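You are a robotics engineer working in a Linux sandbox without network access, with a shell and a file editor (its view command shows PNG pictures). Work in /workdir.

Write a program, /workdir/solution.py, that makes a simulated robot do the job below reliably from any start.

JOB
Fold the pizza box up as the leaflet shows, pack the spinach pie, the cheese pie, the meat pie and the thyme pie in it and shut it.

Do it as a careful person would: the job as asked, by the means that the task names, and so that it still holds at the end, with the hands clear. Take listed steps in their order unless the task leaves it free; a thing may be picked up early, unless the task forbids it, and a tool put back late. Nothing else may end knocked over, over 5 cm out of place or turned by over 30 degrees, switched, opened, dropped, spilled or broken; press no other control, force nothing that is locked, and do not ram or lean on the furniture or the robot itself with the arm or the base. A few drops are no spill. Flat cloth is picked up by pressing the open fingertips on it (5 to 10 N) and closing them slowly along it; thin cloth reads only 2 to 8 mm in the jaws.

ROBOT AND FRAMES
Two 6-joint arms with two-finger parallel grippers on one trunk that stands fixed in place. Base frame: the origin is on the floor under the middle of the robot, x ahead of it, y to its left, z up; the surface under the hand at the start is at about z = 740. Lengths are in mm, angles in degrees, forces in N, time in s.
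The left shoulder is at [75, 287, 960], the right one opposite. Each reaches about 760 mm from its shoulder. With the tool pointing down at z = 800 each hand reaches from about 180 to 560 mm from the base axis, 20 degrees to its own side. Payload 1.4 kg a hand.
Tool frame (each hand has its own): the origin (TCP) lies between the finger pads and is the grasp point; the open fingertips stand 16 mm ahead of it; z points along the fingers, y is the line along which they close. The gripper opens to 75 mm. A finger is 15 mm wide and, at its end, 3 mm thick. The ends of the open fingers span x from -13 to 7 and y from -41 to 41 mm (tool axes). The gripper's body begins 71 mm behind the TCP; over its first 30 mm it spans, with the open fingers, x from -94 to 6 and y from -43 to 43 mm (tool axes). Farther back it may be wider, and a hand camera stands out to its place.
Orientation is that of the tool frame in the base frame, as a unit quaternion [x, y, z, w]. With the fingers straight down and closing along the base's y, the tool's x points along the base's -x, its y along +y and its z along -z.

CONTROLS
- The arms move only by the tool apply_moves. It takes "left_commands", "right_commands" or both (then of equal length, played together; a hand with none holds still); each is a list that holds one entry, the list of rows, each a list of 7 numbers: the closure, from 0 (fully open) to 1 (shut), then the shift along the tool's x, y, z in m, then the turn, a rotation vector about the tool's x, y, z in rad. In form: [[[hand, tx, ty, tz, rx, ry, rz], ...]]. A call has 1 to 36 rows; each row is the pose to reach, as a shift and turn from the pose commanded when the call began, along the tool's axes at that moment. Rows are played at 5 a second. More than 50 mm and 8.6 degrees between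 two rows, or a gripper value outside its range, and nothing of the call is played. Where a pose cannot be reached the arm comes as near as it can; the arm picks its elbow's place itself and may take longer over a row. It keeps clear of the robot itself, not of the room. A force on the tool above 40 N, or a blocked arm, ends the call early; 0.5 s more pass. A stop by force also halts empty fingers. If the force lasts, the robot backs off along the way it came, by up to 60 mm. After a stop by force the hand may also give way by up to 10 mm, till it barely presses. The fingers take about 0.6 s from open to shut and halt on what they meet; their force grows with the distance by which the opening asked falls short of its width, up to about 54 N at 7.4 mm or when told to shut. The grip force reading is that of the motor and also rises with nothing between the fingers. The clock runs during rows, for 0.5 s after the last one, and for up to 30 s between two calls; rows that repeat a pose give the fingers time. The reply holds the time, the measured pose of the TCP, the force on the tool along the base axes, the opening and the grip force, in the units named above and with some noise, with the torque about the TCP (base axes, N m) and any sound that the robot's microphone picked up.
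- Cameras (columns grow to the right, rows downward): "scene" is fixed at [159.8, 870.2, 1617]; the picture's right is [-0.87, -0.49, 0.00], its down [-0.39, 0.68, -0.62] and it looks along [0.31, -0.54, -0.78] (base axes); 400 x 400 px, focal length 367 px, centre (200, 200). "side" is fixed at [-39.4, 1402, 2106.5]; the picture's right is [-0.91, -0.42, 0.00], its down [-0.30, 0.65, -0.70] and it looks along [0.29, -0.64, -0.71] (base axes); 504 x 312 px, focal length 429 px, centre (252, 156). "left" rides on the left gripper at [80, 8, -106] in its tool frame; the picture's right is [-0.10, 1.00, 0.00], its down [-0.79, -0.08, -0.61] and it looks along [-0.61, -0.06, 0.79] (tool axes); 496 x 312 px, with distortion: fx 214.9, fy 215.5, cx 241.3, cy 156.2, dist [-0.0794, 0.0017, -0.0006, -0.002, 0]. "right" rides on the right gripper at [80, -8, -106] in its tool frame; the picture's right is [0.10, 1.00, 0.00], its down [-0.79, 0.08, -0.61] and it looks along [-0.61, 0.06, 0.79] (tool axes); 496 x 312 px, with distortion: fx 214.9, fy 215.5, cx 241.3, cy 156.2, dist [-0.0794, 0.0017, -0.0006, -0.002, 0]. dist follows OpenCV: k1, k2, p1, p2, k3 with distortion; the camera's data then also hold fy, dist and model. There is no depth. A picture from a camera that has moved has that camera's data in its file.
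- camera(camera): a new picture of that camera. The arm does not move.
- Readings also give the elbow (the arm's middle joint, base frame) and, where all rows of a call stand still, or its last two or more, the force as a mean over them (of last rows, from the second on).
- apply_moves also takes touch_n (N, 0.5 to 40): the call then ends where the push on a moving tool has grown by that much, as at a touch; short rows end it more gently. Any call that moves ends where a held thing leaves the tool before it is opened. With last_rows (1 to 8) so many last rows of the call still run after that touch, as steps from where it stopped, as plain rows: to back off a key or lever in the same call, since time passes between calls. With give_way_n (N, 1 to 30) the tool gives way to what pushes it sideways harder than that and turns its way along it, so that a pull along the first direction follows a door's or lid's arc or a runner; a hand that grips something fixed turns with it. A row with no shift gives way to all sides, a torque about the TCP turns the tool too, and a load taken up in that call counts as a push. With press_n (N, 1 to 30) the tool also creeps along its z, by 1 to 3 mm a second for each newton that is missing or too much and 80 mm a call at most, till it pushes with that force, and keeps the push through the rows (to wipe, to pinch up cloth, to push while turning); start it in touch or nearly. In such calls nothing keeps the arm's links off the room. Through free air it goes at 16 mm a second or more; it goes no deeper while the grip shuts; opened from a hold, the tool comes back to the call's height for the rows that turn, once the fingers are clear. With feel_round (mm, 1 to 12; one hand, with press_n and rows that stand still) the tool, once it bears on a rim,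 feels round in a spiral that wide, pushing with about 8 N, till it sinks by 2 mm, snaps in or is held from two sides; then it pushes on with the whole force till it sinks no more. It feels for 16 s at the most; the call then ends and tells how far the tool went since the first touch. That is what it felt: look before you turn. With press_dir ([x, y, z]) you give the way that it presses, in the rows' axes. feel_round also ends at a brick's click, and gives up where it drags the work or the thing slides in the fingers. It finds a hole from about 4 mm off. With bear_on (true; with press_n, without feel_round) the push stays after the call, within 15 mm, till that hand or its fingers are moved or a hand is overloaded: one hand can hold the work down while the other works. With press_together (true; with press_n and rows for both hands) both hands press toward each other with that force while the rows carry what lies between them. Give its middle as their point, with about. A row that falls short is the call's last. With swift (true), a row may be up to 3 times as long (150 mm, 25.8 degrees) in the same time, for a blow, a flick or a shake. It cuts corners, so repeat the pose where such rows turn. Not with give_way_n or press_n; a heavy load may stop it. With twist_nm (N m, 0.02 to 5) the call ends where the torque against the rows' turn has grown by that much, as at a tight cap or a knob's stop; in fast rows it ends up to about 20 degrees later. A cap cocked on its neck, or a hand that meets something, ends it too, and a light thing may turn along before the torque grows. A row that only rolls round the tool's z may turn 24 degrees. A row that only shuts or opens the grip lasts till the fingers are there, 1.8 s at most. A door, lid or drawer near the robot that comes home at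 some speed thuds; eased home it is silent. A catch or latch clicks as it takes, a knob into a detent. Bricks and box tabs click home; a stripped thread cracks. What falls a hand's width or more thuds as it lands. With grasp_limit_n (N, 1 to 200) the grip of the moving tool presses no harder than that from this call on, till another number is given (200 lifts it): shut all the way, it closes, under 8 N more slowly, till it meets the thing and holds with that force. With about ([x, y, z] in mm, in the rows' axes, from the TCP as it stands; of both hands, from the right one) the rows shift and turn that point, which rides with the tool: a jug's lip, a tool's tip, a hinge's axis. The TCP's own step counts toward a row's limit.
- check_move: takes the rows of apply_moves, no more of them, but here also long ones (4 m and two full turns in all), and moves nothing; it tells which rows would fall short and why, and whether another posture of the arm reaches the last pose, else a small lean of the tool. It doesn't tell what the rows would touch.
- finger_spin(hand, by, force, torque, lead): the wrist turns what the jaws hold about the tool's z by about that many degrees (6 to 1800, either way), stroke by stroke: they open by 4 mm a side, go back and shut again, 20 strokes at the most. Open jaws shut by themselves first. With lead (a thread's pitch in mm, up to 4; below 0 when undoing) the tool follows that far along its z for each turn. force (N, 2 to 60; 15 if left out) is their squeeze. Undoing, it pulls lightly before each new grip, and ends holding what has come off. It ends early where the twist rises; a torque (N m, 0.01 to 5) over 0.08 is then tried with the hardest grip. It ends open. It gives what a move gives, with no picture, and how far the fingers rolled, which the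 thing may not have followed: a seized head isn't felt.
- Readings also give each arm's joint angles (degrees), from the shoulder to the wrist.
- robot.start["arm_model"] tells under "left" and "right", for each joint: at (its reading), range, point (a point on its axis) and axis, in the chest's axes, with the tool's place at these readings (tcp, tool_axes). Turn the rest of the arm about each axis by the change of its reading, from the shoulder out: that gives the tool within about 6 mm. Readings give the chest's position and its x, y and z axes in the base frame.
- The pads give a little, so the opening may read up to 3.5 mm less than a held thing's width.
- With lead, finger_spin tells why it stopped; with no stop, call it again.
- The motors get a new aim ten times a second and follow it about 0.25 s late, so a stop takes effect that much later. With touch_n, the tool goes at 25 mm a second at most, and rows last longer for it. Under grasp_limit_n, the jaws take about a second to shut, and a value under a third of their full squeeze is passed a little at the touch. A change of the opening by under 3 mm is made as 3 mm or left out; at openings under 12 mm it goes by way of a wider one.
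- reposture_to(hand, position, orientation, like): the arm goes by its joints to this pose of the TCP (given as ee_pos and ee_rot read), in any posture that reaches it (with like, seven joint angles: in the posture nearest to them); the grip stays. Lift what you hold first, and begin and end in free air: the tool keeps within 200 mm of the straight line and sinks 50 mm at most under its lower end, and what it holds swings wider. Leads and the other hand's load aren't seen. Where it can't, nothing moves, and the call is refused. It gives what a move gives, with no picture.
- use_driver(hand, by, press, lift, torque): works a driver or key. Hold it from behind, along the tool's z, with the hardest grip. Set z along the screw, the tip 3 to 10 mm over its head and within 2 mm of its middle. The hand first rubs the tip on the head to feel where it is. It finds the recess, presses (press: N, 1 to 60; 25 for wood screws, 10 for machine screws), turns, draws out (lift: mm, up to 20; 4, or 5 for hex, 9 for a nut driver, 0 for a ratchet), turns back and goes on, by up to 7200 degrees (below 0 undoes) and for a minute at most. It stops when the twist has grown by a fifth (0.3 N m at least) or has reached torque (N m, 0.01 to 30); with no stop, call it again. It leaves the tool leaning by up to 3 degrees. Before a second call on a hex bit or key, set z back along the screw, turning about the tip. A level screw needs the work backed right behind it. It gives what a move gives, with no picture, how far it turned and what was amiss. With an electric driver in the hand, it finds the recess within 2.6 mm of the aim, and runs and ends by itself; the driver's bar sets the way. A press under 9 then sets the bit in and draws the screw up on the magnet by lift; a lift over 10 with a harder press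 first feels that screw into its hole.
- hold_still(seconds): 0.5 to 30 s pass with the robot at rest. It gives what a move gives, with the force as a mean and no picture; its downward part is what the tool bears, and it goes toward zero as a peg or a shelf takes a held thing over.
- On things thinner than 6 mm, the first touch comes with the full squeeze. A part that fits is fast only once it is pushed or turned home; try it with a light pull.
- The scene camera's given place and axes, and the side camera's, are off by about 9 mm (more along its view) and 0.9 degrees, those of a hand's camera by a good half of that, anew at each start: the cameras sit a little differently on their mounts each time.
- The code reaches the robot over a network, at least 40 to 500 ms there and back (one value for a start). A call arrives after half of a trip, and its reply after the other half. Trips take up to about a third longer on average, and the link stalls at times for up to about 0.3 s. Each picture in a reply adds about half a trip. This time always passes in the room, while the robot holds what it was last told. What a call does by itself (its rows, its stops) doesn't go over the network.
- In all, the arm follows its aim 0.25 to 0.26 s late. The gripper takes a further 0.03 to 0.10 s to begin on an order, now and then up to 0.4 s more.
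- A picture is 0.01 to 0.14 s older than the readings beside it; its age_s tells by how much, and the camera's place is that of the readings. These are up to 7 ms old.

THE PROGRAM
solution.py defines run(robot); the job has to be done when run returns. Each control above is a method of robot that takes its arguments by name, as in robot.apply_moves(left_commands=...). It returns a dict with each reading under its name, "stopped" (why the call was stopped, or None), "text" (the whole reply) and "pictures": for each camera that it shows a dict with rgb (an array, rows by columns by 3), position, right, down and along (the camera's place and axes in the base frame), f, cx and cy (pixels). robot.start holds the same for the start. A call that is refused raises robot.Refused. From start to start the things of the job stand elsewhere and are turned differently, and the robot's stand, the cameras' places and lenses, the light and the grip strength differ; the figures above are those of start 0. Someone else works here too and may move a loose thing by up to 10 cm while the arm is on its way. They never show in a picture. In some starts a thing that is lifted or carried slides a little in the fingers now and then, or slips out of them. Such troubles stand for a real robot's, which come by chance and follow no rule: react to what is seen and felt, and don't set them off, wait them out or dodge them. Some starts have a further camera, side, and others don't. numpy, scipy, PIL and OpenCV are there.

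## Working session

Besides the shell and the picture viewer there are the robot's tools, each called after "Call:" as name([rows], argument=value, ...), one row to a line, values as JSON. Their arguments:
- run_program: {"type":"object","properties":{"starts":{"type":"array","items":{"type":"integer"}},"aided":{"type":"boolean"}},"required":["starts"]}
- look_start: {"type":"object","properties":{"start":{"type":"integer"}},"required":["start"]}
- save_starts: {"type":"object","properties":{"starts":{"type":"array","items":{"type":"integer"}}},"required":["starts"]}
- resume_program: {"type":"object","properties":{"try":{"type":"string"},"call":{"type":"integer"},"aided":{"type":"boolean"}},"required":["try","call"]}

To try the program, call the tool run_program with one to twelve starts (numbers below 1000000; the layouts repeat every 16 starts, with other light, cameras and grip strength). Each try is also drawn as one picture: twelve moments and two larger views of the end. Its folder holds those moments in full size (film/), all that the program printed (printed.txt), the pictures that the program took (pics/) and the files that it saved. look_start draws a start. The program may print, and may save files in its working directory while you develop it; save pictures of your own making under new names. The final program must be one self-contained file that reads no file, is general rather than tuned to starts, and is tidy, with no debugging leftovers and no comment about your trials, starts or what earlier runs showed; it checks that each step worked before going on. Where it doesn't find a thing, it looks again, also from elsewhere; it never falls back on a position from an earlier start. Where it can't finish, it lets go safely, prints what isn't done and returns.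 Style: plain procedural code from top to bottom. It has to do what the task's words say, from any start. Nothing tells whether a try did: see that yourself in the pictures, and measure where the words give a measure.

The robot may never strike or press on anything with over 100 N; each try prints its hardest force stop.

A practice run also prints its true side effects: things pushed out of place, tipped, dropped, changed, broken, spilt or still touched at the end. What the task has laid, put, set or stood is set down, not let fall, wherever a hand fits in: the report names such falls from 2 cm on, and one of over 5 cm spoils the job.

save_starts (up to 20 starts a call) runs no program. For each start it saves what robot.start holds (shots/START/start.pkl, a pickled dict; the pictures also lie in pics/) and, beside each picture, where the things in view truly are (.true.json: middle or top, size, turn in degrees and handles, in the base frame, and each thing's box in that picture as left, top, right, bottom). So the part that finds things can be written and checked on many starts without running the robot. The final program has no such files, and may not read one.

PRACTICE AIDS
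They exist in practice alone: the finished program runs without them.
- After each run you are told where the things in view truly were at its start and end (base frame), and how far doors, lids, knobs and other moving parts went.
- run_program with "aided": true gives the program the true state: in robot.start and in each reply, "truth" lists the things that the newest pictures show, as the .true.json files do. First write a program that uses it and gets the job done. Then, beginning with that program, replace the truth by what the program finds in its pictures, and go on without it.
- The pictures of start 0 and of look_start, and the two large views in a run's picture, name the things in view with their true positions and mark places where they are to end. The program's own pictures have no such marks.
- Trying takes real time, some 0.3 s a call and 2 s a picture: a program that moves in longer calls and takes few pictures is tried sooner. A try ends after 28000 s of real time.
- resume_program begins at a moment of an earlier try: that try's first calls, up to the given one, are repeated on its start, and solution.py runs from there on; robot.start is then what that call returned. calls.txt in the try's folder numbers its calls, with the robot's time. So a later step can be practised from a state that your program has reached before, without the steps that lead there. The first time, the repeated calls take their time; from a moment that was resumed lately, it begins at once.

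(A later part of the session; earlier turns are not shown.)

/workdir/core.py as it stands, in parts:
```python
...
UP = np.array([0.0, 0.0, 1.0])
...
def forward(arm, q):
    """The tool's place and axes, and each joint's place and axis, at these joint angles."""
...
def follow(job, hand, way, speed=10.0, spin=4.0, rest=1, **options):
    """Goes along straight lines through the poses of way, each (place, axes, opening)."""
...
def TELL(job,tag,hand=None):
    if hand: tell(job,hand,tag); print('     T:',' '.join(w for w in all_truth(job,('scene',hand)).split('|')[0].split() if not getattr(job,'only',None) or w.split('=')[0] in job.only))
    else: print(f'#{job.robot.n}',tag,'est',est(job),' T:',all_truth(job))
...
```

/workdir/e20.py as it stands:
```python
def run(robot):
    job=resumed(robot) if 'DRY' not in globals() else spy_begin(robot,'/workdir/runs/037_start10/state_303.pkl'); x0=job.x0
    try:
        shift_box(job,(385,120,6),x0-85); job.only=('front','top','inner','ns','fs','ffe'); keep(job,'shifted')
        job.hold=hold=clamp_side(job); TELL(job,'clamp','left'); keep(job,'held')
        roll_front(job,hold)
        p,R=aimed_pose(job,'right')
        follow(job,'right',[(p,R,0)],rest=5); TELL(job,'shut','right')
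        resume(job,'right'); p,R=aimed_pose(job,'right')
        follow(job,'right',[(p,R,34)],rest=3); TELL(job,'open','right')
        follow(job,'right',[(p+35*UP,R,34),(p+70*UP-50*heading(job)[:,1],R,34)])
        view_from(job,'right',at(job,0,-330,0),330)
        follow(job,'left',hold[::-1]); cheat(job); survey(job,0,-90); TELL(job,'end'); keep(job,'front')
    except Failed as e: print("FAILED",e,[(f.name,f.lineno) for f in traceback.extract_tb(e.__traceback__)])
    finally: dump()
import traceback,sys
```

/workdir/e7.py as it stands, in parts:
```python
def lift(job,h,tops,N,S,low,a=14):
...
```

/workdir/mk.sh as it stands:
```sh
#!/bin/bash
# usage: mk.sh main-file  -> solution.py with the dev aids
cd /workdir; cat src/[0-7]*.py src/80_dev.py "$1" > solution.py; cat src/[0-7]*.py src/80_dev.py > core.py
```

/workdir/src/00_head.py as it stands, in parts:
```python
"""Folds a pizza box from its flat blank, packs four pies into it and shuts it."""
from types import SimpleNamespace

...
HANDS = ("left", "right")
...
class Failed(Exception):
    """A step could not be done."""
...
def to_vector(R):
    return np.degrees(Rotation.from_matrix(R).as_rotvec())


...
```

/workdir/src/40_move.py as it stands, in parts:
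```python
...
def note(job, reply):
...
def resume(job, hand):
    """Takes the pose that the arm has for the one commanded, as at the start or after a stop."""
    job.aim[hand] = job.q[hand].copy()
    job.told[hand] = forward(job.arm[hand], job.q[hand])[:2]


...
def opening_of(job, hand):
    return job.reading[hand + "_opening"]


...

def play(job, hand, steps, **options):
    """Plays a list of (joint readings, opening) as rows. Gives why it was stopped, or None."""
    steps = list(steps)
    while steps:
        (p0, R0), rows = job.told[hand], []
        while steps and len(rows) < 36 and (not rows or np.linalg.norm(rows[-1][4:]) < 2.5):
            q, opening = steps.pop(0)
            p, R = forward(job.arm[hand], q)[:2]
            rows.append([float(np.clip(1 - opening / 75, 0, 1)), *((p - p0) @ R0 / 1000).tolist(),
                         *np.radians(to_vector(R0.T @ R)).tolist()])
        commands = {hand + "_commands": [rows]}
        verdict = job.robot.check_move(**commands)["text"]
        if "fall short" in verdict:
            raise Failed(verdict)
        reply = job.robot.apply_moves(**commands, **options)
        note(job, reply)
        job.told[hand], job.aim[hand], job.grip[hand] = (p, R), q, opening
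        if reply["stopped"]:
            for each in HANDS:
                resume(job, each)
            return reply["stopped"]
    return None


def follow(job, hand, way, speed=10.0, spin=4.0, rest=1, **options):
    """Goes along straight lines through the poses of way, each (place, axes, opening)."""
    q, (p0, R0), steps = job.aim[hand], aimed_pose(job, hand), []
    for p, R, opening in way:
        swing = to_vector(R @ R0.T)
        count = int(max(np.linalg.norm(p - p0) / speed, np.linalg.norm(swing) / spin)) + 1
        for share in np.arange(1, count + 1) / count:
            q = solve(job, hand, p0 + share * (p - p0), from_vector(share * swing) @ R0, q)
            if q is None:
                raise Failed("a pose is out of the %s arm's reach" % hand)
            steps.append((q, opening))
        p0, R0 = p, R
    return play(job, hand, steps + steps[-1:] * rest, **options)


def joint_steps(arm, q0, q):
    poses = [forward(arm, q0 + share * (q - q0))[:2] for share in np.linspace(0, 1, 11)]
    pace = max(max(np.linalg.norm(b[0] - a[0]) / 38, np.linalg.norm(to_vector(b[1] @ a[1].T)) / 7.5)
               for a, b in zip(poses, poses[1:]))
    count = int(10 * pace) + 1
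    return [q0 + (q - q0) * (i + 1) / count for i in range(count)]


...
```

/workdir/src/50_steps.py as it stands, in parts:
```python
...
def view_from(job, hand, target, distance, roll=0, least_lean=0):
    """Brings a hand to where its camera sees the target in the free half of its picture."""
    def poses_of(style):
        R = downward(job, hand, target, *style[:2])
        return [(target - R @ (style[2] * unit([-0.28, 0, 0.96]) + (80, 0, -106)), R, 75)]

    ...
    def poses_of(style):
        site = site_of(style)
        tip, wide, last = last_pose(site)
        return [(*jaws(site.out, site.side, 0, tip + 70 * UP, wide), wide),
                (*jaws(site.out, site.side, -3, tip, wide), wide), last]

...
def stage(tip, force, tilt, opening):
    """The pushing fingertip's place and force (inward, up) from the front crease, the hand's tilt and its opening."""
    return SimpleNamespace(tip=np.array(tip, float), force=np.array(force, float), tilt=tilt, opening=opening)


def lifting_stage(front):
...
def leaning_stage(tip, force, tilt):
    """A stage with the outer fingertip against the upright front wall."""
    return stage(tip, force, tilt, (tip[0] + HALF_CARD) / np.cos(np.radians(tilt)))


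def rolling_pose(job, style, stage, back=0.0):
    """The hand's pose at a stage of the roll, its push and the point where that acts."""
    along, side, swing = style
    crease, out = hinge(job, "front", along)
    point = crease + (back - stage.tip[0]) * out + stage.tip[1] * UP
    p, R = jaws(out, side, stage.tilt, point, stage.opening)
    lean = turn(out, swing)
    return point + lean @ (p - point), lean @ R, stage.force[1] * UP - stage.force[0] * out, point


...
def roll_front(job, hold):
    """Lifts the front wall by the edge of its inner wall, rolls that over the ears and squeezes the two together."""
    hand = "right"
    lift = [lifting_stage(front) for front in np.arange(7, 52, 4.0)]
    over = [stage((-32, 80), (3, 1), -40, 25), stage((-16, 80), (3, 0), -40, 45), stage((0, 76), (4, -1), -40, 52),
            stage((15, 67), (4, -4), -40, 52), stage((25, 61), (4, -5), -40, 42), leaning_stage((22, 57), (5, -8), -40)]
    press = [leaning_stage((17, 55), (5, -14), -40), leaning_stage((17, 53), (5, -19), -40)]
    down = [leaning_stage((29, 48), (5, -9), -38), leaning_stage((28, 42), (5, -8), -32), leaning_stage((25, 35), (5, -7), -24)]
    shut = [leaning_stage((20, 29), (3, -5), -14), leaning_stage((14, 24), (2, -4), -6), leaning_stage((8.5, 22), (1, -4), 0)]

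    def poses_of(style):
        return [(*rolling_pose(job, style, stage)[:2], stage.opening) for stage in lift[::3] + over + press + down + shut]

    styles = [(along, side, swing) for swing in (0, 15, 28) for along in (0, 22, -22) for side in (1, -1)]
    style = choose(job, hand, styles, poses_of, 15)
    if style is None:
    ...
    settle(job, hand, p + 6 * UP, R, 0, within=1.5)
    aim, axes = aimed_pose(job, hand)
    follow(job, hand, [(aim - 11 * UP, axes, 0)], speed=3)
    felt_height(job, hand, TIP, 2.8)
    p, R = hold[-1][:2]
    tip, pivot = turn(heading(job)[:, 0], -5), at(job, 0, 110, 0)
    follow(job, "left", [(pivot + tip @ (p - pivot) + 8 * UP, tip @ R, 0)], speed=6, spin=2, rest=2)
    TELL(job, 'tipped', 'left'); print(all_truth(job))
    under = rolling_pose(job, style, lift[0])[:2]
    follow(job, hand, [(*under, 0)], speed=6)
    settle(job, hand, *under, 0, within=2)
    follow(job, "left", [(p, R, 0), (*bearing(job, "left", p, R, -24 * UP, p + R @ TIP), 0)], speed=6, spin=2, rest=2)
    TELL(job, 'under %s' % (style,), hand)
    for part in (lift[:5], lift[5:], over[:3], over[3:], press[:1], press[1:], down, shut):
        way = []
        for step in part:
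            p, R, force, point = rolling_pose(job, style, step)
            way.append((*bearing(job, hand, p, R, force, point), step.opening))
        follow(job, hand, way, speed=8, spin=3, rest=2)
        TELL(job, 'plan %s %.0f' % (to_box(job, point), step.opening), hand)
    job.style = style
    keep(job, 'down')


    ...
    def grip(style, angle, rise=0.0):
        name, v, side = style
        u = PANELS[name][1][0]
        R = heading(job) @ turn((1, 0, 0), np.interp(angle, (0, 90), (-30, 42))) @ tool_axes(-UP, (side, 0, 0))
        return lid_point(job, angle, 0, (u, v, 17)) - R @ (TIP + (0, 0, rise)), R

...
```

```bash
cd /workdir && python3 - <<'EOF'
s=open('src/50_steps.py').read()
s=s.replace('''def rolling_pose(job, style, stage, back=0.0):''','''def between(a, b):
    count = int(max(np.linalg.norm(b.tip - a.tip) / 5, abs(b.opening - a.opening) / 3.2, np.linalg.norm(b.force - a.force) / 2, 1))
    return [stage(*(x + (y - x) * (i + 1) / count for x, y in zip(vars(a).values(), vars(b).values()))) for i in range(count)]


def rolling_pose(job, style, stage, back=0.0):''')
s=s.replace('''    for part in (lift[:5], lift[5:], over[:3], over[3:], press[:1], press[1:], down, shut):
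        way = []
        for step in part:
''','''    last = lift[0]
    for part in (lift[:5], lift[5:], over[:3], over[3:], press[:1], press[1:], down, shut):
        way, steps, last = [], [step for a, b in zip([last] + part, part) for step in between(a, b)], part[-1]
        for step in steps:
''').replace("follow(job, hand, way, speed=8, spin=3, rest=2)\n        TELL(job, 'plan","follow(job, hand, way, speed=14, spin=5, rest=2)\n        TELL(job, 'plan")
s=s.replace("    under = rolling_pose(job, style, lift[0])[:2]","    under = rolling_pose(job, style, lift[0], -2)[:2]")
open('src/50_steps.py','w').write(s)
EOF
./mk.sh e20.py; python3 dry.py 10 -vv; python3 -c "
from core import *
for f in (7,11,27,51): print(lifting_stage(f))"
```

```text
10 dry ok, seconds 68.0 cpu 1
   shift ('near side', 40, 1) goal [385. 120.   6.] [385. 120.   6.]
   clamp [385. 120.   6.]
   tipped [385. 120.   6.]
20
   under (22, -1, 0) [385. 120.   6.]
   plan [ -22.  -191.9   41.5] 0 [385. 120.   6.]
   plan [ -22.  -154.6   79.7] 0 [385. 120.   6.]
   plan [ -22.  -101.6   77.5] 52 [385. 120.   6.]
   plan [-22.  -79.6  58.5] 31 [385. 120.   6.]
   plan [-22.  -84.6  56.5] 24 [385. 120.   6.]
   plan [-22.  -84.6  54.5] 24 [385. 120.   6.]
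   plan [-22.  -76.6  36.5] 29 [385. 120.   6.]
   plan [-22.  -93.1  23.5] 10 [385. 120.   6.]
   shut [385. 120.   6.]
   open [385. 120.   6.]
   end [385. 120.   6.]
namespace(tip=array([-104.6,    3.7]), force=array([1.7, 0.7]), tilt=-40, opening=0)
namespace(tip=array([-101.7,   14.7]), force=array([1.9, 1.1]), tilt=-40, opening=0)
namespace(tip=array([-86.2,  46.5]), force=array([2.5, 1. ]), tilt=-40, opening=0)
namespace(tip=array([-53. ,  78.2]), force=array([ 2.7, -0.1]), tilt=-40, opening=0)
```

Call:
resume_program(try="037_start10", call=303, aided=true)

```text
start 10: the program ran to its end; ended at 471 s after 109 calls; force stops 0; side effects: none; picture: runs/039_start10/film.png
truly, at the start (base frame, mm): pizza box middle [417.0, 198.0, 741.0], turned 7.0 degrees; spinach pie middle [574.0, -129.0, 754.0], turned -25.0 degrees; pizza box inside top [416.0, 199.0, 743.0], turned 7.0 degrees; cheese pie middle [683.0, -93.0, 753.0], turned 147.0 degrees; meat pie middle [640.0, -171.0, 753.0], turned -34.0 degrees; thyme pie middle [615.0, -55.0, 753.0], turned -21.0 degrees; pizza box left side middle [294.0, 183.0, 741.0], turned to 0.0 degrees (shut 90.0, open 0.0); pizza box left front ear middle [310.0, 56.0, 741.0], turned to -0.0 degrees (shut 90.0, open 0.0); pizza box front wall middle [432.0, 70.0, 741.0], turned to -0.0 degrees (shut 90.0, open 0.0); pizza box wall top middle [436.0, 41.0, 741.0], turned to -0.0 degrees (shut 90.0, open 0.0); pizza box left back ear middle [279.0, 309.0, 741.0], turned to 0.0 degrees (shut 90.0, open 0.0); pizza box back wall middle [401.0, 325.0, 741.0], turned to -0.0 degrees (shut 90.0, open 0.0); pizza box inner wall middle [439.0, 12.0, 741.0], turned to 0.0 degrees (shut 90.0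, open 0.0); pizza box right side middle [539.0, 213.0, 741.0], turned to 0.0 degrees (shut 90.0, open 0.0); red tin middle [460.0, -680.0, 760.0], turned -96.0 degrees; pizza box right front ear middle [554.0, 86.0, 741.0], turned to -0.0 degrees (shut 90.0, open 0.0)
truly, at the end (base frame, mm): pizza box middle [387.0, 122.0, 741.0], turned 6.0 degrees; spinach pie middle [574.0, -129.0, 754.0], turned -25.0 degrees; pizza box inside top [387.0, 124.0, 743.0], turned 6.0 degrees; cheese pie middle [683.0, -93.0, 753.0], turned 147.0 degrees; meat pie middle [640.0, -171.0, 753.0], turned -34.0 degrees; thyme pie middle [615.0, -55.0, 753.0], turned -21.0 degrees; pizza box right side middle [486.0, 133.0, 768.0], turned to 84.3 degrees (shut 90.0, open 0.0); pizza box wall top middle [402.0, -14.0, 786.0], turned to 4.0 degrees (shut 90.0, open 0.0); pizza box left front ear middle [322.0, 14.0, 776.0], turned to 84.9 degrees (shut 90.0, open 0.0); pizza box left side middle [283.0, 111.0, 767.0], turned to 72.4 degrees (shut 90.0, open 0.0); pizza box inner wall middle [404.0, -30.0, 811.0], turned to 1.4 degrees (shut 90.0, open 0.0); pizza box front wall middle [400.0, 5.0, 762.0], turned to 51.6 degrees (shut 90.0, open 0.0); pizza box right front ear middle [468.0, 30.0, 771.0], turned to 85.4 degrees (shut 90.0, open 0.0); pizza box left back ear middle [300.0, 214.0, 776.0], turned to 84.7 degrees (shut 90.0, open 0.0); pizza box right back ear middle [446.0, 230.0, 771.0], turned to 84.6 degrees (shut 90.0, open 0.0); pizza box back wall middle [373.0, 250.0, 742.0], turned to 0.1 degrees (shut 90.0, open 0.0)
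truly, parts that move: pizza box left side turns from 90 (shut) to 0 (open) degrees: 0 at the start, 0 to 91.6 on the way, 72.4 at the end; pizza box left front ear turns from 90 (shut) to 0 (open) degrees: -0 at the start, -0 to 89.5 on the way, 84.9 at the end; pizza box front wall turns from 90 (shut) to 0 (open) degrees: -0 at the start, -0 to 91.4 on the way, 51.6 at the end; pizza box wall top turns from 90 (shut) to 0 (open) degrees: -0 at the start, -0.3 to 15.6 on the way, 4 at the end; pizza box left back ear turns from 90 (shut) to 0 (open) degrees: 0 at the start, 0 to 84.8 on the way, 84.7 at the end; pizza box back wall turns from 90 (shut) to 0 (open) degrees: -0 at the start, -0.2 to 2.7 on the way, 0.1 at the end; pizza box inner wall turns from 90 (shut) to 0 (open) degrees: 0 at the start, 0 to 12.9 on the way, 1.4 at the end; pizza box right side turns from 90 (shut) to 0 (open) degrees: 0 at the start, 0 to 87 on the way, 84.3 at the end
 [-0.3  0.4  0. ] F [ 0.2 -0.8 -0.8] op 0.0 30.1
     T: inner=2.0 ns=91.4 top=2.5 front=5.5 ffe=85.2 fs=86.5
#360 plan [ -22.  -191.9   41.5] 0 tips [ -22.5 -192.8   40.1] [ -22.5 -192.8   40.1] lag [-1.7 -9.  -9.9] [-2.1  0.1 -0.3] F [ 0.4 -2.5 -1.2] op 0.0 30.7
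     T: inner=8.3 ns=91.0 top=9.5 front=17.8 ffe=85.2 fs=86.5
#364 plan [ -22.  -154.6   79.7] 0 tips [ -23.2 -156.5   78. ] [ -23.2 -156.5   78. ] lag [-1.5 -8.7 -6.5] [-1.7  0.5 -0.4] F [-0.9 -2.5 -0.9] op 0.0 30.9
     T: inner=7.6 ns=91.3 top=8.7 front=47.5 ffe=85.2 fs=86.5
#368 plan [ -22.  -101.6   77.5] 52 tips [ -22.1 -139.    47.7] [-22.3 -99.4  82.4] lag [-0.5 -5.4  1.1] [-0.4  0.1 -0.4] F [ 0.  -1.9  1.1] op 52.6 0.1
     T: inner=4.9 top=5.8 ns=91.4 front=87.9 ffe=89.3 fs=85.8
#372 plan [-22.  -79.6  58.5] 31 tips [ -24.  -122.1   37.8] [-22.9 -98.3  56.4] lag [  5.8 -13.2  22.7] [ 1.6  0.8 -1.4] F [ -1.9 -10.6  10.5] op 30.2 0.1
     T: top=3.8 ns=91.3 inner=1.4 front=90.9 ffe=99.1 fs=85.4
#376 plan [-22.  -84.6  56.5] 24 tips [ -23.1 -118.3   39.9] [-22.2 -99.7  54.5] lag [15.2  4.9 45.9] [ 6.6 -0.4 -1.3] F [-1.3 -8.1 15.7] op 23.6 1.9
     T: top=3.0 inner=1.4 ns=91.4 front=90.9 ffe=97.9 fs=85.3
#380 plan [-22.  -84.6  54.5] 24 tips [ -23.3 -119.1   38.9] [ -22.3 -100.4   53.5] lag [23.4 17.4 65.2] [10.7 -1.4 -1.4] F [-0.8 -8.9 20.9] op 23.8 2.4
     T: top=3.1 inner=1.4 ns=91.4 front=90.9 ffe=98.3 fs=85.2
#384 plan [-22.  -76.6  36.5] 29 tips [ -24.  -122.6   45. ] [-22.8 -96.5  56.3] lag [  2.8 -22.9  35.5] [-0.1  2.2 -1.9] F [ -2.6 -13.   15.4] op 28.4 0.1
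     T: top=6.3 inner=1.4 ns=91.4 front=91.4 ffe=104.3 fs=84.8
#388 plan [-22.  -93.1  23.5] 10 tips [ -25.  -116.1   26.1] [ -25.1 -106.5   25.9] lag [ -1.5 -13.9  13.4] [-1.2  0.8  0.4] F [-2.7 -5.4  4.7] op 9.6 0.1
     T: front=90.8 top=13.0 ns=91.5 inner=10.1 ffe=95.0 fs=84.7
== kept 390 down
#392 shut tips [ -23.9 -109.8   25.4] [ -23.9 -109.8   25.4] lag [ -0.5 -12.3  12.9] [-1.2  0.3  0.3] F [-1.2 -3.5  3.4] op 0.0 45.0
     T: front=90.8 top=14.7 ns=91.5 inner=12.9 ffe=94.3 fs=84.6
#396 open tips [ -24.4 -140.1   28.2] [ -24.7 -106.7   26.3] lag [ -0.4 -13.    1.8] [-2.2  1.   0.3] F [-0.5 -6.4  5.2] op 33.4 0.0
     T: front=91.1 top=15.6 ns=91.5 inner=9.5 ffe=98.7 fs=84.4
#410 end est [386.  123.3   6.6] fs=85 ns=72 ffe=85 nfe=85 fbe=85 nbe=85 front=52 top=4 inner=1 back=1 lid=-1  T: fs=84.3 top=4.0 nfe=84.9 ns=72.4 inner=1.4 front=51.6 ffe=85.4 nbe=84.7 fbe=84.6 | [387.0, 122.0, 741.0] 6.0 tilt 0
== kept 412 front
```

```bash
cd /workdir; cat runs/039_start10/printed.txt | cut -c1-230 | head -24
```

```text
state /workdir/runs/037_start10/state_303.pkl
#322 shift ('near side', 40, 1) goal [385. 120.   6.] est [387.  121.4   6.3] fs=89 ns=72 ffe=85 nfe=85 fbe=85 nbe=85 back=1 lid=-1  T: ns=72.4 nbe=84.7 fs=86.7 fbe=84.7 nfe=84.8 ffe=85.3 | [387.0, 118.0, 742.0] 6.0 tilt 0
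== kept 324 shifted
#331 clamp tips [-97.4  39.7  29.5] [-95.4  39.8  29.5] lag [ 0.5 -0.2  1.5] [-0.1 -0.8  0.2] F [-1.1  0.   0.9] op 2.0 58.7
     T: ns=91.0 fs=86.5 ffe=85.3
== kept 333 held
#344 tipped tips [-98.4  45.5  41. ] [-96.4  45.5  40.9] lag [-0.   1.4 -0.9] [ 0.6 -0.1 -0.2] F [ 0.2 -0.9 -0.2] op 2.0 57.8
     T: ns=90.1 ffe=85.2 fs=86.5
ns=90.1 nbe=84.7 back=2.7 nfe=84.8 ffe=85.2 fbe=84.6 fs=86.5 | [385.0, 120.0, 754.0] 5.0 tilt 5
#356 under (22, -1, 0) tips [ -21.6 -204.9    5.6] [ -21.6 -204.9    5.6] lag [-2.3 -1.9 -3. ] [-0.3  0.4  0. ] F [ 0.2 -0.8 -0.8] op 0.0 30.1
     T: inner=2.0 ns=91.4 top=2.5 front=5.5 ffe=85.2 fs=86.5
#360 plan [ -22.  -191.9   41.5] 0 tips [ -22.5 -192.8   40.1] [ -22.5 -192.8   40.1] lag [-1.7 -9.  -9.9] [-2.1  0.1 -0.3] F [ 0.4 -2.5 -1.2] op 0.0 30.7
     T: inner=8.3 ns=91.0 top=9.5 front=17.8 ffe=85.2 fs=86.5
#364 plan [ -22.  -154.6   79.7] 0 tips [ -23.2 -156.5   78. ] [ -23.2 -156.5   78. ] lag [-1.5 -8.7 -6.5] [-1.7  0.5 -0.4] F [-0.9 -2.5 -0.9] op 0.0 30.9
     T: inner=7.6 ns=91.3 top=8.7 front=47.5 ffe=85.2 fs=86.5
#368 plan [ -22.  -101.6   77.5] 52 tips [ -22.1 -139.    47.7] [-22.3 -99.4  82.4] lag [-0.5 -5.4  1.1] [-0.4  0.1 -0.4] F [ 0.  -1.9  1.1] op 52.6 0.1
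     T: inner=4.9 top=5.8 ns=91.4 front=87.9 ffe=89.3 fs=85.8
#372 plan [-22.  -79.6  58.5] 31 tips [ -24.  -122.1   37.8] [-22.9 -98.3  56.4] lag [  5.8 -13.2  22.7] [ 1.6  0.8 -1.4] F [ -1.9 -10.6  10.5] op 30.2 0.1
     T: top=3.8 ns=91.3 inner=1.4 front=90.9 ffe=99.1 fs=85.4
#376 plan [-22.  -84.6  56.5] 24 tips [ -23.1 -118.3   39.9] [-22.2 -99.7  54.5] lag [15.2  4.9 45.9] [ 6.6 -0.4 -1.3] F [-1.3 -8.1 15.7] op 23.6 1.9
     T: top=3.0 inner=1.4 ns=91.4 front=90.9 ffe=97.9 fs=85.3
#380 plan [-22.  -84.6  54.5] 24 tips [ -23.3 -119.1   38.9] [ -22.3 -100.4   53.5] lag [23.4 17.4 65.2] [10.7 -1.4 -1.4] F [-0.8 -8.9 20.9] op 23.8 2.4
     T: top=3.1 inner=1.4 ns=91.4 front=90.9 ffe=98.3 fs=85.2
#384 plan [-22.  -76.6  36.5] 29 tips [ -24.  -122.6   45. ] [-22.8 -96.5  56.3] lag [  2.8 -22.9  35.5] [-0.1  2.2 -1.9] F [ -2.6 -13.   15.4] op 28.4 0.1
```

```bash
cd /workdir && python3 - <<'EOF'
s=open('src/50_steps.py').read()
a=s.index('    over = [stage((-32, 80)'); b=s.index('    down = [leaning_stage((29, 48)')
s=s[:a]+'''    over = [stage((-32, 80), (3, 1), -40, 25), stage((-16, 81), (3, 1), -40, 45), stage((0, 82), (4, 1), -40, 52),
            stage((12, 81), (8, 0), -40, 52), stage((22, 78), (8, -2), -40, 52), stage((30, 71), (6, -4), -40, 52),
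            stage((30, 62), (5, -5), -40, 43), leaning_stage((26, 56), (5, -7), -40)]
    press = [leaning_stage((17, 55), (5, -12), -40), leaning_stage((17, 54), (5, -18), -40)]
'''+s[b:]
s=s.replace("(lift[:5], lift[5:], over[:3], over[3:], press[:1]","(lift, over[:3], over[3:6], over[6:], press[:1]")
open('src/50_steps.py','w').write(s)
EOF
./mk.sh e20.py; python3 dry.py 10 -v
```

```text
10 dry ok, seconds 68.2 cpu 1
20
```

Call:
resume_program(try="037_start10", call=303, aided=true)

```text
start 10: the program ran to its end; ended at 469 s after 107 calls; force stops 0; side effects: none; picture: runs/040_start10/film.png
truly, at the start (base frame, mm): pizza box middle [417.0, 198.0, 741.0], turned 7.0 degrees; spinach pie middle [574.0, -129.0, 754.0], turned -25.0 degrees; pizza box inside top [416.0, 199.0, 743.0], turned 7.0 degrees; cheese pie middle [683.0, -93.0, 753.0], turned 147.0 degrees; meat pie middle [640.0, -171.0, 753.0], turned -34.0 degrees; thyme pie middle [615.0, -55.0, 753.0], turned -21.0 degrees; pizza box left side middle [294.0, 183.0, 741.0], turned to 0.0 degrees (shut 90.0, open 0.0); pizza box left front ear middle [310.0, 56.0, 741.0], turned to -0.0 degrees (shut 90.0, open 0.0); pizza box front wall middle [432.0, 70.0, 741.0], turned to -0.0 degrees (shut 90.0, open 0.0); pizza box wall top middle [436.0, 41.0, 741.0], turned to -0.0 degrees (shut 90.0, open 0.0); pizza box left back ear middle [279.0, 309.0, 741.0], turned to 0.0 degrees (shut 90.0, open 0.0); pizza box back wall middle [401.0, 325.0, 741.0], turned to -0.0 degrees (shut 90.0, open 0.0); pizza box inner wall middle [439.0, 12.0, 741.0], turned to 0.0 degrees (shut 90.0, open 0.0); pizza box right side middle [539.0, 213.0, 741.0], turned to 0.0 degrees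 (shut 90.0, open 0.0); red tin middle [460.0, -680.0, 760.0], turned -96.0 degrees; pizza box right front ear middle [554.0, 86.0, 741.0], turned to -0.0 degrees (shut 90.0, open 0.0)
truly, at the end (base frame, mm): pizza box middle [388.0, 123.0, 742.0], turned 6.0 degrees; spinach pie middle [574.0, -129.0, 754.0], turned -25.0 degrees; pizza box inside top [388.0, 125.0, 743.0], turned 6.0 degrees; cheese pie middle [683.0, -93.0, 753.0], turned 147.0 degrees; meat pie middle [640.0, -171.0, 753.0], turned -34.0 degrees; thyme pie middle [615.0, -55.0, 753.0], turned -21.0 degrees; pizza box inner wall middle [400.0, 10.0, 807.0], turned to 31.7 degrees (shut 90.0, open 0.0); pizza box wall top middle [402.0, -10.0, 786.0], turned to 54.1 degrees (shut 90.0, open 0.0); pizza box right side middle [485.0, 133.0, 768.0], turned to 87.1 degrees (shut 90.0, open 0.0); pizza box left side middle [284.0, 112.0, 767.0], turned to 72.4 degrees (shut 90.0, open 0.0); pizza box left front ear middle [322.0, 15.0, 776.0], turned to 84.9 degrees (shut 90.0, open 0.0); pizza box front wall middle [400.0, 6.0, 762.0], turned to 51.6 degrees (shut 90.0, open 0.0); pizza box right front ear middle [467.0, 30.0, 769.0], turned to 85.4 degrees (shut 90.0, open 0.0); pizza box left back ear middle [301.0, 216.0, 776.0], turned to 84.6 degrees (shut 90.0, open 0.0); pizza box right back ear middle [446.0, 231.0, 770.0], turned to 84.5 degrees (shut 90.0, open 0.0); pizza box back wall middle [375.0, 251.0, 742.0], turned to -0.2 degrees (shut 90.0, open 0.0)
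truly, parts that move: pizza box left side turns from 90 (shut) to 0 (open) degrees: 0 at the start, 0 to 91.7 on the way, 72.4 at the end; pizza box left front ear turns from 90 (shut) to 0 (open) degrees: -0 at the start, -0 to 89.6 on the way, 84.9 at the end; pizza box front wall turns from 90 (shut) to 0 (open) degrees: -0 at the start, -0 to 90.6 on the way, 51.6 at the end; pizza box wall top turns from 90 (shut) to 0 (open) degrees: -0 at the start, -0.3 to 98.3 on the way, 54.1 at the end; pizza box left back ear turns from 90 (shut) to 0 (open) degrees: 0 at the start, 0 to 84.8 on the way, 84.6 at the end; pizza box back wall turns from 90 (shut) to 0 (open) degrees: -0 at the start, -0.4 to 2.6 on the way, -0.2 at the end; pizza box inner wall turns from 90 (shut) to 0 (open) degrees: 0 at the start, 0 to 61.1 on the way, 31.7 at the end; pizza box right side turns from 90 (shut) to 0 (open) degrees: 0 at the start, 0 to 90.1 on the way, 87.1 at the end
1   77. ] [ -24.4 -157.1   77. ] lag [-2.7 -9.2 -7.5] [-1.8  0.7 -0.5] F [-0.4 -2.3 -1. ] op 0.0 30.1
     T: inner=7.6 ns=91.6 top=8.7 front=46.6 ffe=85.2 fs=86.5
#362 plan [ -22.  -101.6   83.5] 52 tips [ -19.8 -133.4   61.3] [-20.4 -94.7  96.9] lag [-0.  -4.6  0.4] [-0.8  0.1 -0.3] F [-0.9 -1.8  0.1] op 52.6 0.2
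     T: inner=5.8 ns=91.7 top=6.6 front=88.4 ffe=89.4 fs=85.8
#366 plan [-22.  -71.6  72.5] 52 tips [ -17.7 -100.4   49.5] [-18.9 -61.9  85.5] lag [ 5.5  4.  17.5] [ 2.9 -1.   0.4] F [-1.6 -2.3  4.2] op 52.8 0.7
     T: inner=13.4 top=37.5 ns=91.7 front=90.5 ffe=91.6 fs=85.8
#370 plan [-22.  -75.6  57.5] 36 tips [-17.8 -99.2  42.2] [-18.1 -71.7  66.4] lag [ 9.9  6.9 28.3] [ 4.3 -1.4 -0.1] F [-0.  -1.9  7. ] op 36.6 2.8
     T: top=55.0 inner=11.8 ns=91.6 front=90.6 ffe=93.2 fs=85.9
#374 plan [-22.  -84.6  56.5] 24 tips [-17.7 -99.7  41.9] [-17.8 -80.2  58.4] lag [16.8 18.4 40.9] [ 7.2 -2.4 -0.2] F [-0.3 -2.6 10.8] op 25.6 6.7
     T: top=65.9 inner=11.6 front=90.4 ns=91.6 ffe=94.4 fs=86.4
#378 plan [-22.  -84.6  55.5] 24 tips [ -18.  -100.4   39.6] [-18.1 -80.8  56.2] lag [26.  33.6 62.3] [12.2 -3.8 -0. ] F [ 0.4 -2.3 15.4] op 25.8 6.8
     T: top=69.7 inner=11.7 front=90.0 ns=91.7 ffe=94.3 fs=86.6
   #382 stopped in row 8 (right hand): the held thing left the tool; the commanded pose is now the measured one []
#382 plan [-22.  -76.6  36.5] 29 tips [-18.3 -98.9  39.2] [-18.3 -73.6  52.4] lag [0. 0. 0.] [0. 0. 0.] F [0.9 0.  2. ] op 28.6 5.8
     T: top=72.3 inner=35.8 front=89.4 ns=91.6 ffe=92.9 fs=87.1
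   #386 stopped in row 3 (right hand): the held thing left the tool; the commanded pose is now the measured one []
#386 plan [-22.  -93.1  23.5] 10 tips [-16.9 -98.1  37.6] [-17.1 -74.   48. ] lag [0. 0. 0.] [0. 0. 0.] F [ 0.9 -0.2  1.2] op 26.2 3.3
     T: top=89.2 inner=36.1 front=90.1 ns=91.4 ffe=90.0 fs=89.2
== kept 388 down
#390 shut tips [-16.9 -97.2  38.6] [-17.1 -85.   43.6] lag [-0.  -4.8 -1.6] [-1.1 -0.1  0.1] F [ 0.4 -1.4  3. ] op 13.2 57.7
     T: top=98.2 front=88.9 inner=61.1 ns=91.4 ffe=89.6 fs=90.1
#394 open tips [ -17.1 -104.9   35.9] [-17.5 -73.4  49.2] lag [-0.2  1.8  1.3] [0.6 0.1 0. ] F [ 0.4 -0.4  1.6] op 34.2 0.1
     T: top=78.8 inner=39.5 front=82.6 ns=91.5 ffe=89.1 fs=89.5
#408 end est [386.7 124.1   6.3] fs=88 ns=73 ffe=85 nfe=85 fbe=85 nbe=85 front=52 top=55 inner=32 back=1 lid=-1  T: inner=31.7 top=54.1 fs=87.1 ns=72.4 nfe=84.9 front=51.6 ffe=85.4 nbe=84.6 fbe=84.5 | [388.0, 123.0, 742.0] 6.0 tilt 0
== kept 410 front
```

```bash
cd /workdir && python3 - <<'EOF'
s=open('src/50_steps.py').read()
a=s.index('    over = [stage((-32, 80)'); b=s.index('    def poses_of(style):\n        return [(*rolling_pose(job, style, stage)[:2], stage.opening) for stage in lift[::3]')
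s=s[:a]+'''    over = [stage((-32, 82), (2.4, 0.3), -40, 25), stage((-16, 83), (2.2, 0), -40, 45), stage((0, 84), (2.2, 0), -40, 56),
            stage((10, 84), (5, -0.5), -40, 56), stage((18, 81), (6.5, -2.5), -40, 56), stage((26, 75), (4.5, -3.5), -40, 56),
            stage((31, 66), (3.5, -4.5), -40, 56)]
    down = [stage((33, 56), (4, -7), -40, 48), leaning_stage((33, 46), (4, -8), -32), leaning_stage((28, 36), (4, -6), -18),
            leaning_stage((20, 28), (3, -4), -6), leaning_stage((9, 24), (1, -4), 0)]

'''+s[b:]
s=s.replace("lift[::3] + over + press + down + shut]","lift[::3] + over + down]")
s=s.replace("(lift, over[:3], over[3:6], over[6:], press[:1], press[1:], down, shut)","(lift, over[:3], over[3:], down)")
s=s.replace("follow(job, hand, way, speed=14, spin=5, rest=2)\n        TELL(job, 'plan","follow(job, hand, way, speed=14, spin=5, rest=2, sliding=True)\n        TELL(job, 'plan")
open('src/50_steps.py','w').write(s)
s=open('src/40_move.py').read()
a=s.index('def play('); b=s.index('def follow(')
s=s[:a]+'''def play(job, hand, steps, sliding=False, **options):
    """Plays a list of (joint readings, opening) as rows. Gives why it was stopped, or None.
    With sliding, card is meant to slide between the jaws, and the rows go on after a stop for that."""
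    steps = list(steps)
    while steps:
        (p0, R0), rows = job.told[hand], []
        for q, opening in steps[:36]:
            p, R = forward(job.arm[hand], q)[:2]
            rows.append([float(np.clip(1 - opening / 75, 0, 1)), *((p - p0) @ R0 / 1000).tolist(),
                         *np.radians(to_vector(R0.T @ R)).tolist()])
            if np.linalg.norm(rows[-1][4:]) > 2.5:
                break
        commands = {hand + "_commands": [rows]}
        verdict = job.robot.check_move(**commands)["text"]
        if "fall short" in verdict:
            raise Failed(verdict)
        reply = job.robot.apply_moves(**commands, **options)
        note(job, reply)
        job.told[hand], job.aim[hand], job.grip[hand] = (p, R), q, opening
        done = len(rows)
        if reply["stopped"]:
            for each in HANDS:
                resume(job, each)
            row = re.search(r"row (\\d+).*left the tool", reply["stopped"])
            if not (sliding and row):
                return reply["stopped"]
            done = min(int(row[1]), done) - 1
            steps[done:done + 1] = [(q, steps[done][1]) for q in joint_steps(job.arm[hand], job.aim[hand], steps[done][0])]
        steps = steps[done:]
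    return None


'''+s[b:]
open('src/40_move.py','w').write(s)
s=open('src/00_head.py').read()
s=s.replace('from types import','import re\nfrom types import')
open('src/00_head.py','w').write(s)
EOF
./mk.sh e20.py; python3 dry.py 10 -v
```

```text
10 dry ok, seconds 62.6 cpu 1
20
```

Call:
resume_program(try="037_start10", call=303, aided=true)

```text
start 10: the program ran to its end; ended at 464 s after 97 calls; force stops 0; side effects: none; picture: runs/041_start10/film.png
truly, at the start (base frame, mm): pizza box middle [417.0, 198.0, 741.0], turned 7.0 degrees; spinach pie middle [574.0, -129.0, 754.0], turned -25.0 degrees; pizza box inside top [416.0, 199.0, 743.0], turned 7.0 degrees; cheese pie middle [683.0, -93.0, 753.0], turned 147.0 degrees; meat pie middle [640.0, -171.0, 753.0], turned -34.0 degrees; thyme pie middle [615.0, -55.0, 753.0], turned -21.0 degrees; pizza box left side middle [294.0, 183.0, 741.0], turned to 0.0 degrees (shut 90.0, open 0.0); pizza box left front ear middle [310.0, 56.0, 741.0], turned to -0.0 degrees (shut 90.0, open 0.0); pizza box front wall middle [432.0, 70.0, 741.0], turned to -0.0 degrees (shut 90.0, open 0.0); pizza box wall top middle [436.0, 41.0, 741.0], turned to -0.0 degrees (shut 90.0, open 0.0); pizza box left back ear middle [279.0, 309.0, 741.0], turned to 0.0 degrees (shut 90.0, open 0.0); pizza box back wall middle [401.0, 325.0, 741.0], turned to -0.0 degrees (shut 90.0, open 0.0); pizza box inner wall middle [439.0, 12.0, 741.0], turned to 0.0 degrees (shut 90.0, open 0.0); pizza box right side middle [539.0, 213.0, 741.0], turned to 0.0 degrees (shut 90.0, open 0.0); red tin middle [460.0, -680.0, 760.0], turned -96.0 degrees; pizza box right front ear middle [554.0, 86.0, 741.0], turned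 to -0.0 degrees (shut 90.0, open 0.0)
truly, at the end (base frame, mm): pizza box middle [388.0, 121.0, 742.0], turned 6.0 degrees; spinach pie middle [574.0, -129.0, 754.0], turned -25.0 degrees; pizza box inside top [388.0, 123.0, 743.0], turned 6.0 degrees; cheese pie middle [683.0, -93.0, 753.0], turned 147.0 degrees; meat pie middle [640.0, -171.0, 753.0], turned -34.0 degrees; thyme pie middle [615.0, -55.0, 753.0], turned -21.0 degrees; pizza box inner wall middle [399.0, 10.0, 806.0], turned to 32.6 degrees (shut 90.0, open 0.0); pizza box right side middle [485.0, 131.0, 768.0], turned to 87.1 degrees (shut 90.0, open 0.0); pizza box wall top middle [401.0, -12.0, 786.0], turned to 57.2 degrees (shut 90.0, open 0.0); pizza box left side middle [284.0, 110.0, 767.0], turned to 72.4 degrees (shut 90.0, open 0.0); pizza box right front ear middle [466.0, 28.0, 769.0], turned to 85.4 degrees (shut 90.0, open 0.0); pizza box left front ear middle [322.0, 13.0, 776.0], turned to 84.9 degrees (shut 90.0, open 0.0); pizza box front wall middle [400.0, 3.0, 762.0], turned to 51.5 degrees (shut 90.0, open 0.0); pizza box right back ear middle [446.0, 228.0, 769.0], turned to 84.5 degrees (shut 90.0, open 0.0); pizza box left back ear middle [302.0, 214.0, 776.0], turned to 84.7 degrees (shut 90.0, open 0.0); pizza box back wall middle [375.0, 249.0, 742.0], turned to -0.0 degrees (shut 90.0, open 0.0)
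truly, parts that move: pizza box left side turns from 90 (shut) to 0 (open) degrees: 0 at the start, 0 to 91.5 on the way, 72.4 at the end; pizza box left front ear turns from 90 (shut) to 0 (open) degrees: -0 at the start, -0 to 89.6 on the way, 84.9 at the end; pizza box front wall turns from 90 (shut) to 0 (open) degrees: -0 at the start, -0 to 90.5 on the way, 51.5 at the end; pizza box wall top turns from 90 (shut) to 0 (open) degrees: -0 at the start, -0.3 to 98.4 on the way, 57.2 at the end; pizza box left back ear turns from 90 (shut) to 0 (open) degrees: 0 at the start, 0 to 84.8 on the way, 84.7 at the end; pizza box back wall turns from 90 (shut) to 0 (open) degrees: -0 at the start, -0.2 to 2.6 on the way, -0 at the end; pizza box inner wall turns from 90 (shut) to 0 (open) degrees: 0 at the start, 0 to 60.3 on the way, 32.6 at the end; pizza box right side turns from 90 (shut) to 0 (open) degrees: 0 at the start, 0 to 90.5 on the way, 87.1 at the end
 back=1 lid=-1  T: ns=72.4 nbe=84.7 fs=86.7 fbe=84.7 nfe=84.8 ffe=85.2 | [387.0, 120.0, 742.0] 6.0 tilt 0
== kept 324 shifted
#331 clamp tips [-95.7  38.7  29.9] [-93.7  38.7  29.9] lag [ 2.1 -1.2  1.9] [-0.3 -1.   0.1] F [-0.9 -0.1  1.3] op 2.0 57.7
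     T: ns=90.8 fs=86.5 ffe=85.2
== kept 333 held
#346 tipped tips [-97.8  44.6  40.7] [-95.8  44.6  40.6] lag [ 2.2  0.5 -1.3] [ 0.6 -0.3  0. ] F [ 0.6 -0.8 -0.3] op 2.0 57.7
     T: ns=90.1 ffe=85.2 fs=86.5
ns=90.1 nbe=84.7 back=2.6 nfe=84.8 ffe=85.2 fbe=84.6 fs=86.5 | [387.0, 120.0, 754.0] 5.0 tilt 5
#356 under (22, -1, 0) tips [ -22.4 -204.7    3.9] [ -22.4 -204.7    3.9] lag [-3.1 -1.4 -3.2] [-0.3  0.6  0.2] F [-0.2 -0.6 -1. ] op 0.0 30.1
     T: inner=2.1 ns=91.4 top=2.5 front=5.7 ffe=85.1 fs=86.5
#360 plan [ -22.  -154.6   79.7] 0 tips [ -23.9 -156.4   76.2] [ -23.9 -156.4   76.2] lag [-2.2 -8.6 -8.5] [-1.6  0.5 -0.6] F [ 0.3 -2.1 -1.2] op 0.0 30.2
     T: inner=7.6 ns=91.3 top=8.7 front=47.4 ffe=85.1 fs=86.5
#364 plan [ -22.  -101.6   85.5] 56 tips [ -22.6 -143.4   54.9] [ -22.4 -101.4   91.3] lag [-1.2 -4.8  1.6] [-0.5  0.3 -0.4] F [-1.3 -1.9  0.3] op 55.6 0.0
     T: inner=5.6 ns=91.4 top=6.4 front=85.2 ffe=89.0 fs=85.8
#368 plan [-22.  -70.6  67.5] 56 tips [ -21.4 -109.7   37.2] [-21.6 -68.   73.9] lag [ 4.4  4.9 19.2] [ 3.2 -0.3  0.5] F [-0.9 -1.6  4.8] op 55.6 0.7
     T: top=43.8 inner=12.9 ns=91.4 front=90.5 ffe=92.1 fs=85.7
   #372 stopped in row 9 (right hand): the held thing left the tool; the commanded pose is now the measured one []
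   #374 stopped in row 3 (right hand): the held thing left the tool; the commanded pose is now the measured one []
#376 plan [-22.  -92.6  25.5] 10 tips [-20.3 -98.9  31.8] [-20.5 -82.9  32.6] lag [ 2.9  5.2 17.8] [ 3.  -0.   0.6] F [-2.6 -3.4  5.5] op 16.0 56.8
     T: top=98.4 front=89.9 inner=59.5 ns=91.4 ffe=89.6 fs=90.5
== kept 378 down
#380 shut tips [-20.2 -99.   31.8] [-20.3 -83.2  32.6] lag [ 3.   5.  17.8] [ 2.9 -0.1  0.6] F [-1.4 -3.1  5.5] op 15.8 55.9
     T: top=98.3 front=89.6 inner=60.2 ns=91.4 ffe=89.6 fs=90.5
#384 open tips [ -19.5 -105.3   29.6] [-19.6 -71.6  31.3] lag [ 0.6  2.7 -1.7] [-0.1 -0.5 -0.3] F [-1.5 -0.5  3. ] op 33.8 0.6
     T: top=91.7 inner=47.0 front=88.0 ns=91.4 ffe=89.5 fs=90.3
#398 end est [387.  122.8   6.2] fs=88 ns=73 ffe=85 nfe=85 fbe=85 nbe=85 front=52 top=58 inner=33 back=1 lid=-1  T: inner=32.6 fs=87.1 top=57.2 ns=72.4 ffe=85.4 nfe=84.9 front=51.5 fbe=84.5 nbe=84.7 | [388.0, 121.0, 742.0] 6.0 tilt 0
== kept 400 front
```

```bash
cd /workdir
python3 - <<'EOF'
s=open('src/50_steps.py').read()
s=s.replace('''leaning_stage((28, 36), (4, -6), -18),
            leaning_stage((20, 28), (3, -4), -6), leaning_stage((9, 24), (1, -4), 0)]''','''leaning_stage((31, 35), (4, -6), -18),
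            leaning_stage((29, 23), (3, -4), -5), leaning_stage((28, 9), (2, -3), 0)]
    shut = [leaning_stage((9, 9), (1, 0), 0)]''')
s=s.replace("lift[::3] + over + down]","lift[::3] + over + down + shut]")
s=s.replace("(lift, over[:3], over[3:], down)","(lift, over[:3], over[3:], down, shut)")
open('src/50_steps.py','w').write(s)
s=open('e20.py').read()
s=s.replace("follow(job,'right',[(p,R,0)],rest=5); TELL(job,'shut','right')","""follow(job,'right',[(p,R,0)],rest=5); TELL(job,'shut','right')
        if opening_of(job,'right')>11:
            follow(job,'right',[(p+12*UP,R,0)],rest=5,sliding=True); TELL(job,'pulled','right')
            follow(job,'right',[(p-12*UP,R,0)],rest=5,sliding=True); TELL(job,'pushed','right')
            follow(job,'right',[(p,R,0)],rest=1,sliding=True)""")
open('e20.py','w').write(s)
EOF
./mk.sh e20.py; python3 dry.py 10 -v
```

```text
10 dry ok, seconds 64.6 cpu 1
20
```

Call:
resume_program(try="037_start10", call=303, aided=true)

```text
start 10: the program ran to its end; ended at 471 s after 103 calls; force stops 0; side effects: none; picture: runs/042_start10/film.png
truly, at the start (base frame, mm): pizza box middle [417.0, 198.0, 741.0], turned 7.0 degrees; spinach pie middle [574.0, -129.0, 754.0], turned -25.0 degrees; pizza box inside top [416.0, 199.0, 743.0], turned 7.0 degrees; cheese pie middle [683.0, -93.0, 753.0], turned 147.0 degrees; meat pie middle [640.0, -171.0, 753.0], turned -34.0 degrees; thyme pie middle [615.0, -55.0, 753.0], turned -21.0 degrees; pizza box left side middle [294.0, 183.0, 741.0], turned to 0.0 degrees (shut 90.0, open 0.0); pizza box left front ear middle [310.0, 56.0, 741.0], turned to -0.0 degrees (shut 90.0, open 0.0); pizza box front wall middle [432.0, 70.0, 741.0], turned to -0.0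 degrees (shut 90.0, open 0.0); pizza box wall top middle [436.0, 41.0, 741.0], turned to -0.0 degrees (shut 90.0, open 0.0); pizza box left back ear middle [279.0, 309.0, 741.0], turned to 0.0 degrees (shut 90.0, open 0.0); pizza box back wall middle [401.0, 325.0, 741.0], turned to -0.0 degrees (shut 90.0, open 0.0); pizza box inner wall middle [439.0, 12.0, 741.0], turned to 0.0 degrees (shut 90.0, open 0.0); pizza box right side middle [539.0, 213.0, 741.0], turned to 0.0 degrees (shut 90.0, open 0.0); red tin middle [460.0, -680.0, 760.0], turned -96.0 degrees; pizza box right front ear middle [554.0, 86.0, 741.0], turned to -0.0 degrees (shut 90.0, open 0.0)
truly, at the end (base frame, mm): pizza box middle [390.0, 121.0, 742.0], turned 6.0 degrees; spinach pie middle [574.0, -129.0, 754.0], turned -25.0 degrees; pizza box inside top [390.0, 123.0, 743.0], turned 6.0 degrees; cheese pie middle [683.0, -93.0, 753.0], turned 147.0 degrees; meat pie middle [640.0, -171.0, 753.0], turned -34.0 degrees; thyme pie middle [615.0, -55.0, 753.0], turned -21.0 degrees; pizza box inner wall middle [401.0, 13.0, 798.0], turned to 55.2 degrees (shut 90.0, open 0.0); pizza box left side middle [288.0, 111.0, 768.0], turned to 77.7 degrees (shut 90.0, open 0.0); pizza box right side middle [487.0, 131.0, 768.0], turned to 87.1 degrees (shut 90.0, open 0.0); pizza box wall top middle [403.0, -12.0, 786.0], turned to 53.1 degrees (shut 90.0, open 0.0); pizza box left front ear middle [327.0, 15.0, 774.0], turned to 87.4 degrees (shut 90.0, open 0.0); pizza box front wall middle [402.0, 3.0, 762.0], turned to 50.7 degrees (shut 90.0, open 0.0); pizza box right front ear middle [468.0, 28.0, 769.0], turned to 85.4 degrees (shut 90.0, open 0.0); pizza box left back ear middle [307.0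, 214.0, 774.0], turned to 84.6 degrees (shut 90.0, open 0.0); pizza box right back ear middle [448.0, 229.0, 769.0], turned to 84.5 degrees (shut 90.0, open 0.0); pizza box back wall middle [377.0, 249.0, 742.0], turned to -0.0 degrees (shut 90.0, open 0.0)
truly, parts that move: pizza box left side turns from 90 (shut) to 0 (open) degrees: 0 at the start, 0 to 91.5 on the way, 77.7 at the end; pizza box left front ear turns from 90 (shut) to 0 (open) degrees: -0 at the start, -0 to 89.6 on the way, 87.4 at the end; pizza box front wall turns from 90 (shut) to 0 (open) degrees: -0 at the start, -0 to 90.5 on the way, 50.7 at the end; pizza box wall top turns from 90 (shut) to 0 (open) degrees: -0 at the start, -0.3 to 98.2 on the way, 53.1 at the end; pizza box left back ear turns from 90 (shut) to 0 (open) degrees: 0 at the start, 0 to 84.8 on the way, 84.6 at the end; pizza box back wall turns from 90 (shut) to 0 (open) degrees: -0 at the start, -0.2 to 2.3 on the way, -0 at the end; pizza box inner wall turns from 90 (shut) to 0 (open) degrees: 0 at the start, 0 to 110.2 on the way, 55.2 at the end; pizza box right side turns from 90 (shut) to 0 (open) degrees: 0 at the start, 0 to 90.4 on the way, 87.1 at the end
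     T: ns=90.1 ffe=85.2 fs=86.5
ns=90.1 nbe=84.7 back=2.3 nfe=84.8 ffe=85.2 fbe=84.6 fs=86.5 | [386.0, 119.0, 753.0] 5.0 tilt 4
#354 under (22, -1, 0) tips [ -23.2 -204.6    4.2] [ -23.2 -204.6    4.2] lag [-2.5 -1.2 -3.1] [0.2 0.5 0.2] F [-0.2 -0.7 -0.6] op 0.0 29.8
     T: inner=1.6 ns=91.5 top=2.0 front=4.6 ffe=85.2 fs=86.5
#358 plan [ -22.  -154.6   79.7] 0 tips [ -24.4 -156.4   77.8] [ -24.4 -156.4   77.8] lag [-2.7 -8.6 -6.8] [-1.6  0.8 -0.3] F [-0.  -2.3 -1.1] op 0.0 30.6
     T: inner=7.6 ns=91.4 top=8.7 front=46.9 ffe=85.2 fs=86.5
#362 plan [ -22.  -101.6   85.5] 56 tips [ -22.1 -143.8   54.8] [ -22.2 -101.6   91.7] lag [-0.8 -5.1  1.7] [-0.3  0.2 -0.2] F [-1.  -2.   0.5] op 56.0 0.1
     T: inner=5.6 ns=91.5 top=6.4 front=84.9 ffe=88.9 fs=85.8
#366 plan [-22.  -70.6  67.5] 56 tips [ -21.3 -110.7   38. ] [-21.5 -68.5  75. ] lag [ 4.3  4.1 20. ] [ 3.1 -0.4  0.3] F [-1.  -2.1  5. ] op 56.2 1.0
     T: top=44.8 inner=12.7 ns=91.5 front=90.5 ffe=92.2 fs=85.7
   #370 stopped in row 12 (right hand): the held thing left the tool; the commanded pose is now the measured one []
   #372 stopped in row 5 (right hand): the held thing left the tool; the commanded pose is now the measured one []
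   #374 stopped in row 1 (right hand): the held thing left the tool; the commanded pose is now the measured one []
   #376 stopped in row 1 (right hand): the held thing left the tool; the commanded pose is now the measured one []
#378 plan [-22.  -73.6  10.5] 30 tips [-19.8 -98.7  24.8] [-19.8 -69.1  25.7] lag [ 1.7 -2.6 21.9] [0.5 0.1 0.2] F [-1.  -2.1  6. ] op 29.6 2.4
     T: inner=45.7 top=98.2 front=90.5 ns=91.4 ffe=90.0 fs=90.4
#382 plan [-22.  -92.6  10.5] 10 tips [-19.2 -97.8  24.6] [-19.3 -83.4  25.2] lag [ 1.4  1.4 13.3] [1.3 0.2 0.4] F [ 0.2 -1.7  5.5] op 14.4 34.5
     T: inner=92.1 front=89.0 top=77.2 ns=91.4 ffe=89.5 fs=88.8
== kept 384 down
#386 shut tips [-19.6 -97.8  24.8] [-19.7 -89.2  25.1] lag [ 1.  -1.3 13.3] [0.4 0.  0.5] F [ 1.4 -0.6  6.1] op 8.6 57.6
     T: inner=110.1 front=90.0 top=70.0 ns=91.4 ffe=89.6 fs=88.3
#390 open tips [ -16.  -105.1   20.6] [-16.1 -71.5  22.1] lag [ 3.4  5.  -3.6] [ 0.9 -0.9 -0.2] F [0.6 0.9 1.9] op 33.6 0.2
     T: inner=82.3 front=87.8 top=69.9 ns=91.3 ffe=89.4 fs=88.3
#404 end est [388.6 122.9   6.1] fs=88 ns=78 ffe=85 nfe=87 fbe=85 nbe=85 front=51 top=53 inner=55 back=1 lid=-1  T: inner=55.2 ns=77.7 fs=87.1 top=53.1 nfe=87.4 front=50.7 ffe=85.4 nbe=84.6 fbe=84.5 | [390.0, 121.0, 742.0] 6.0 tilt 0
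== kept 406 front
```

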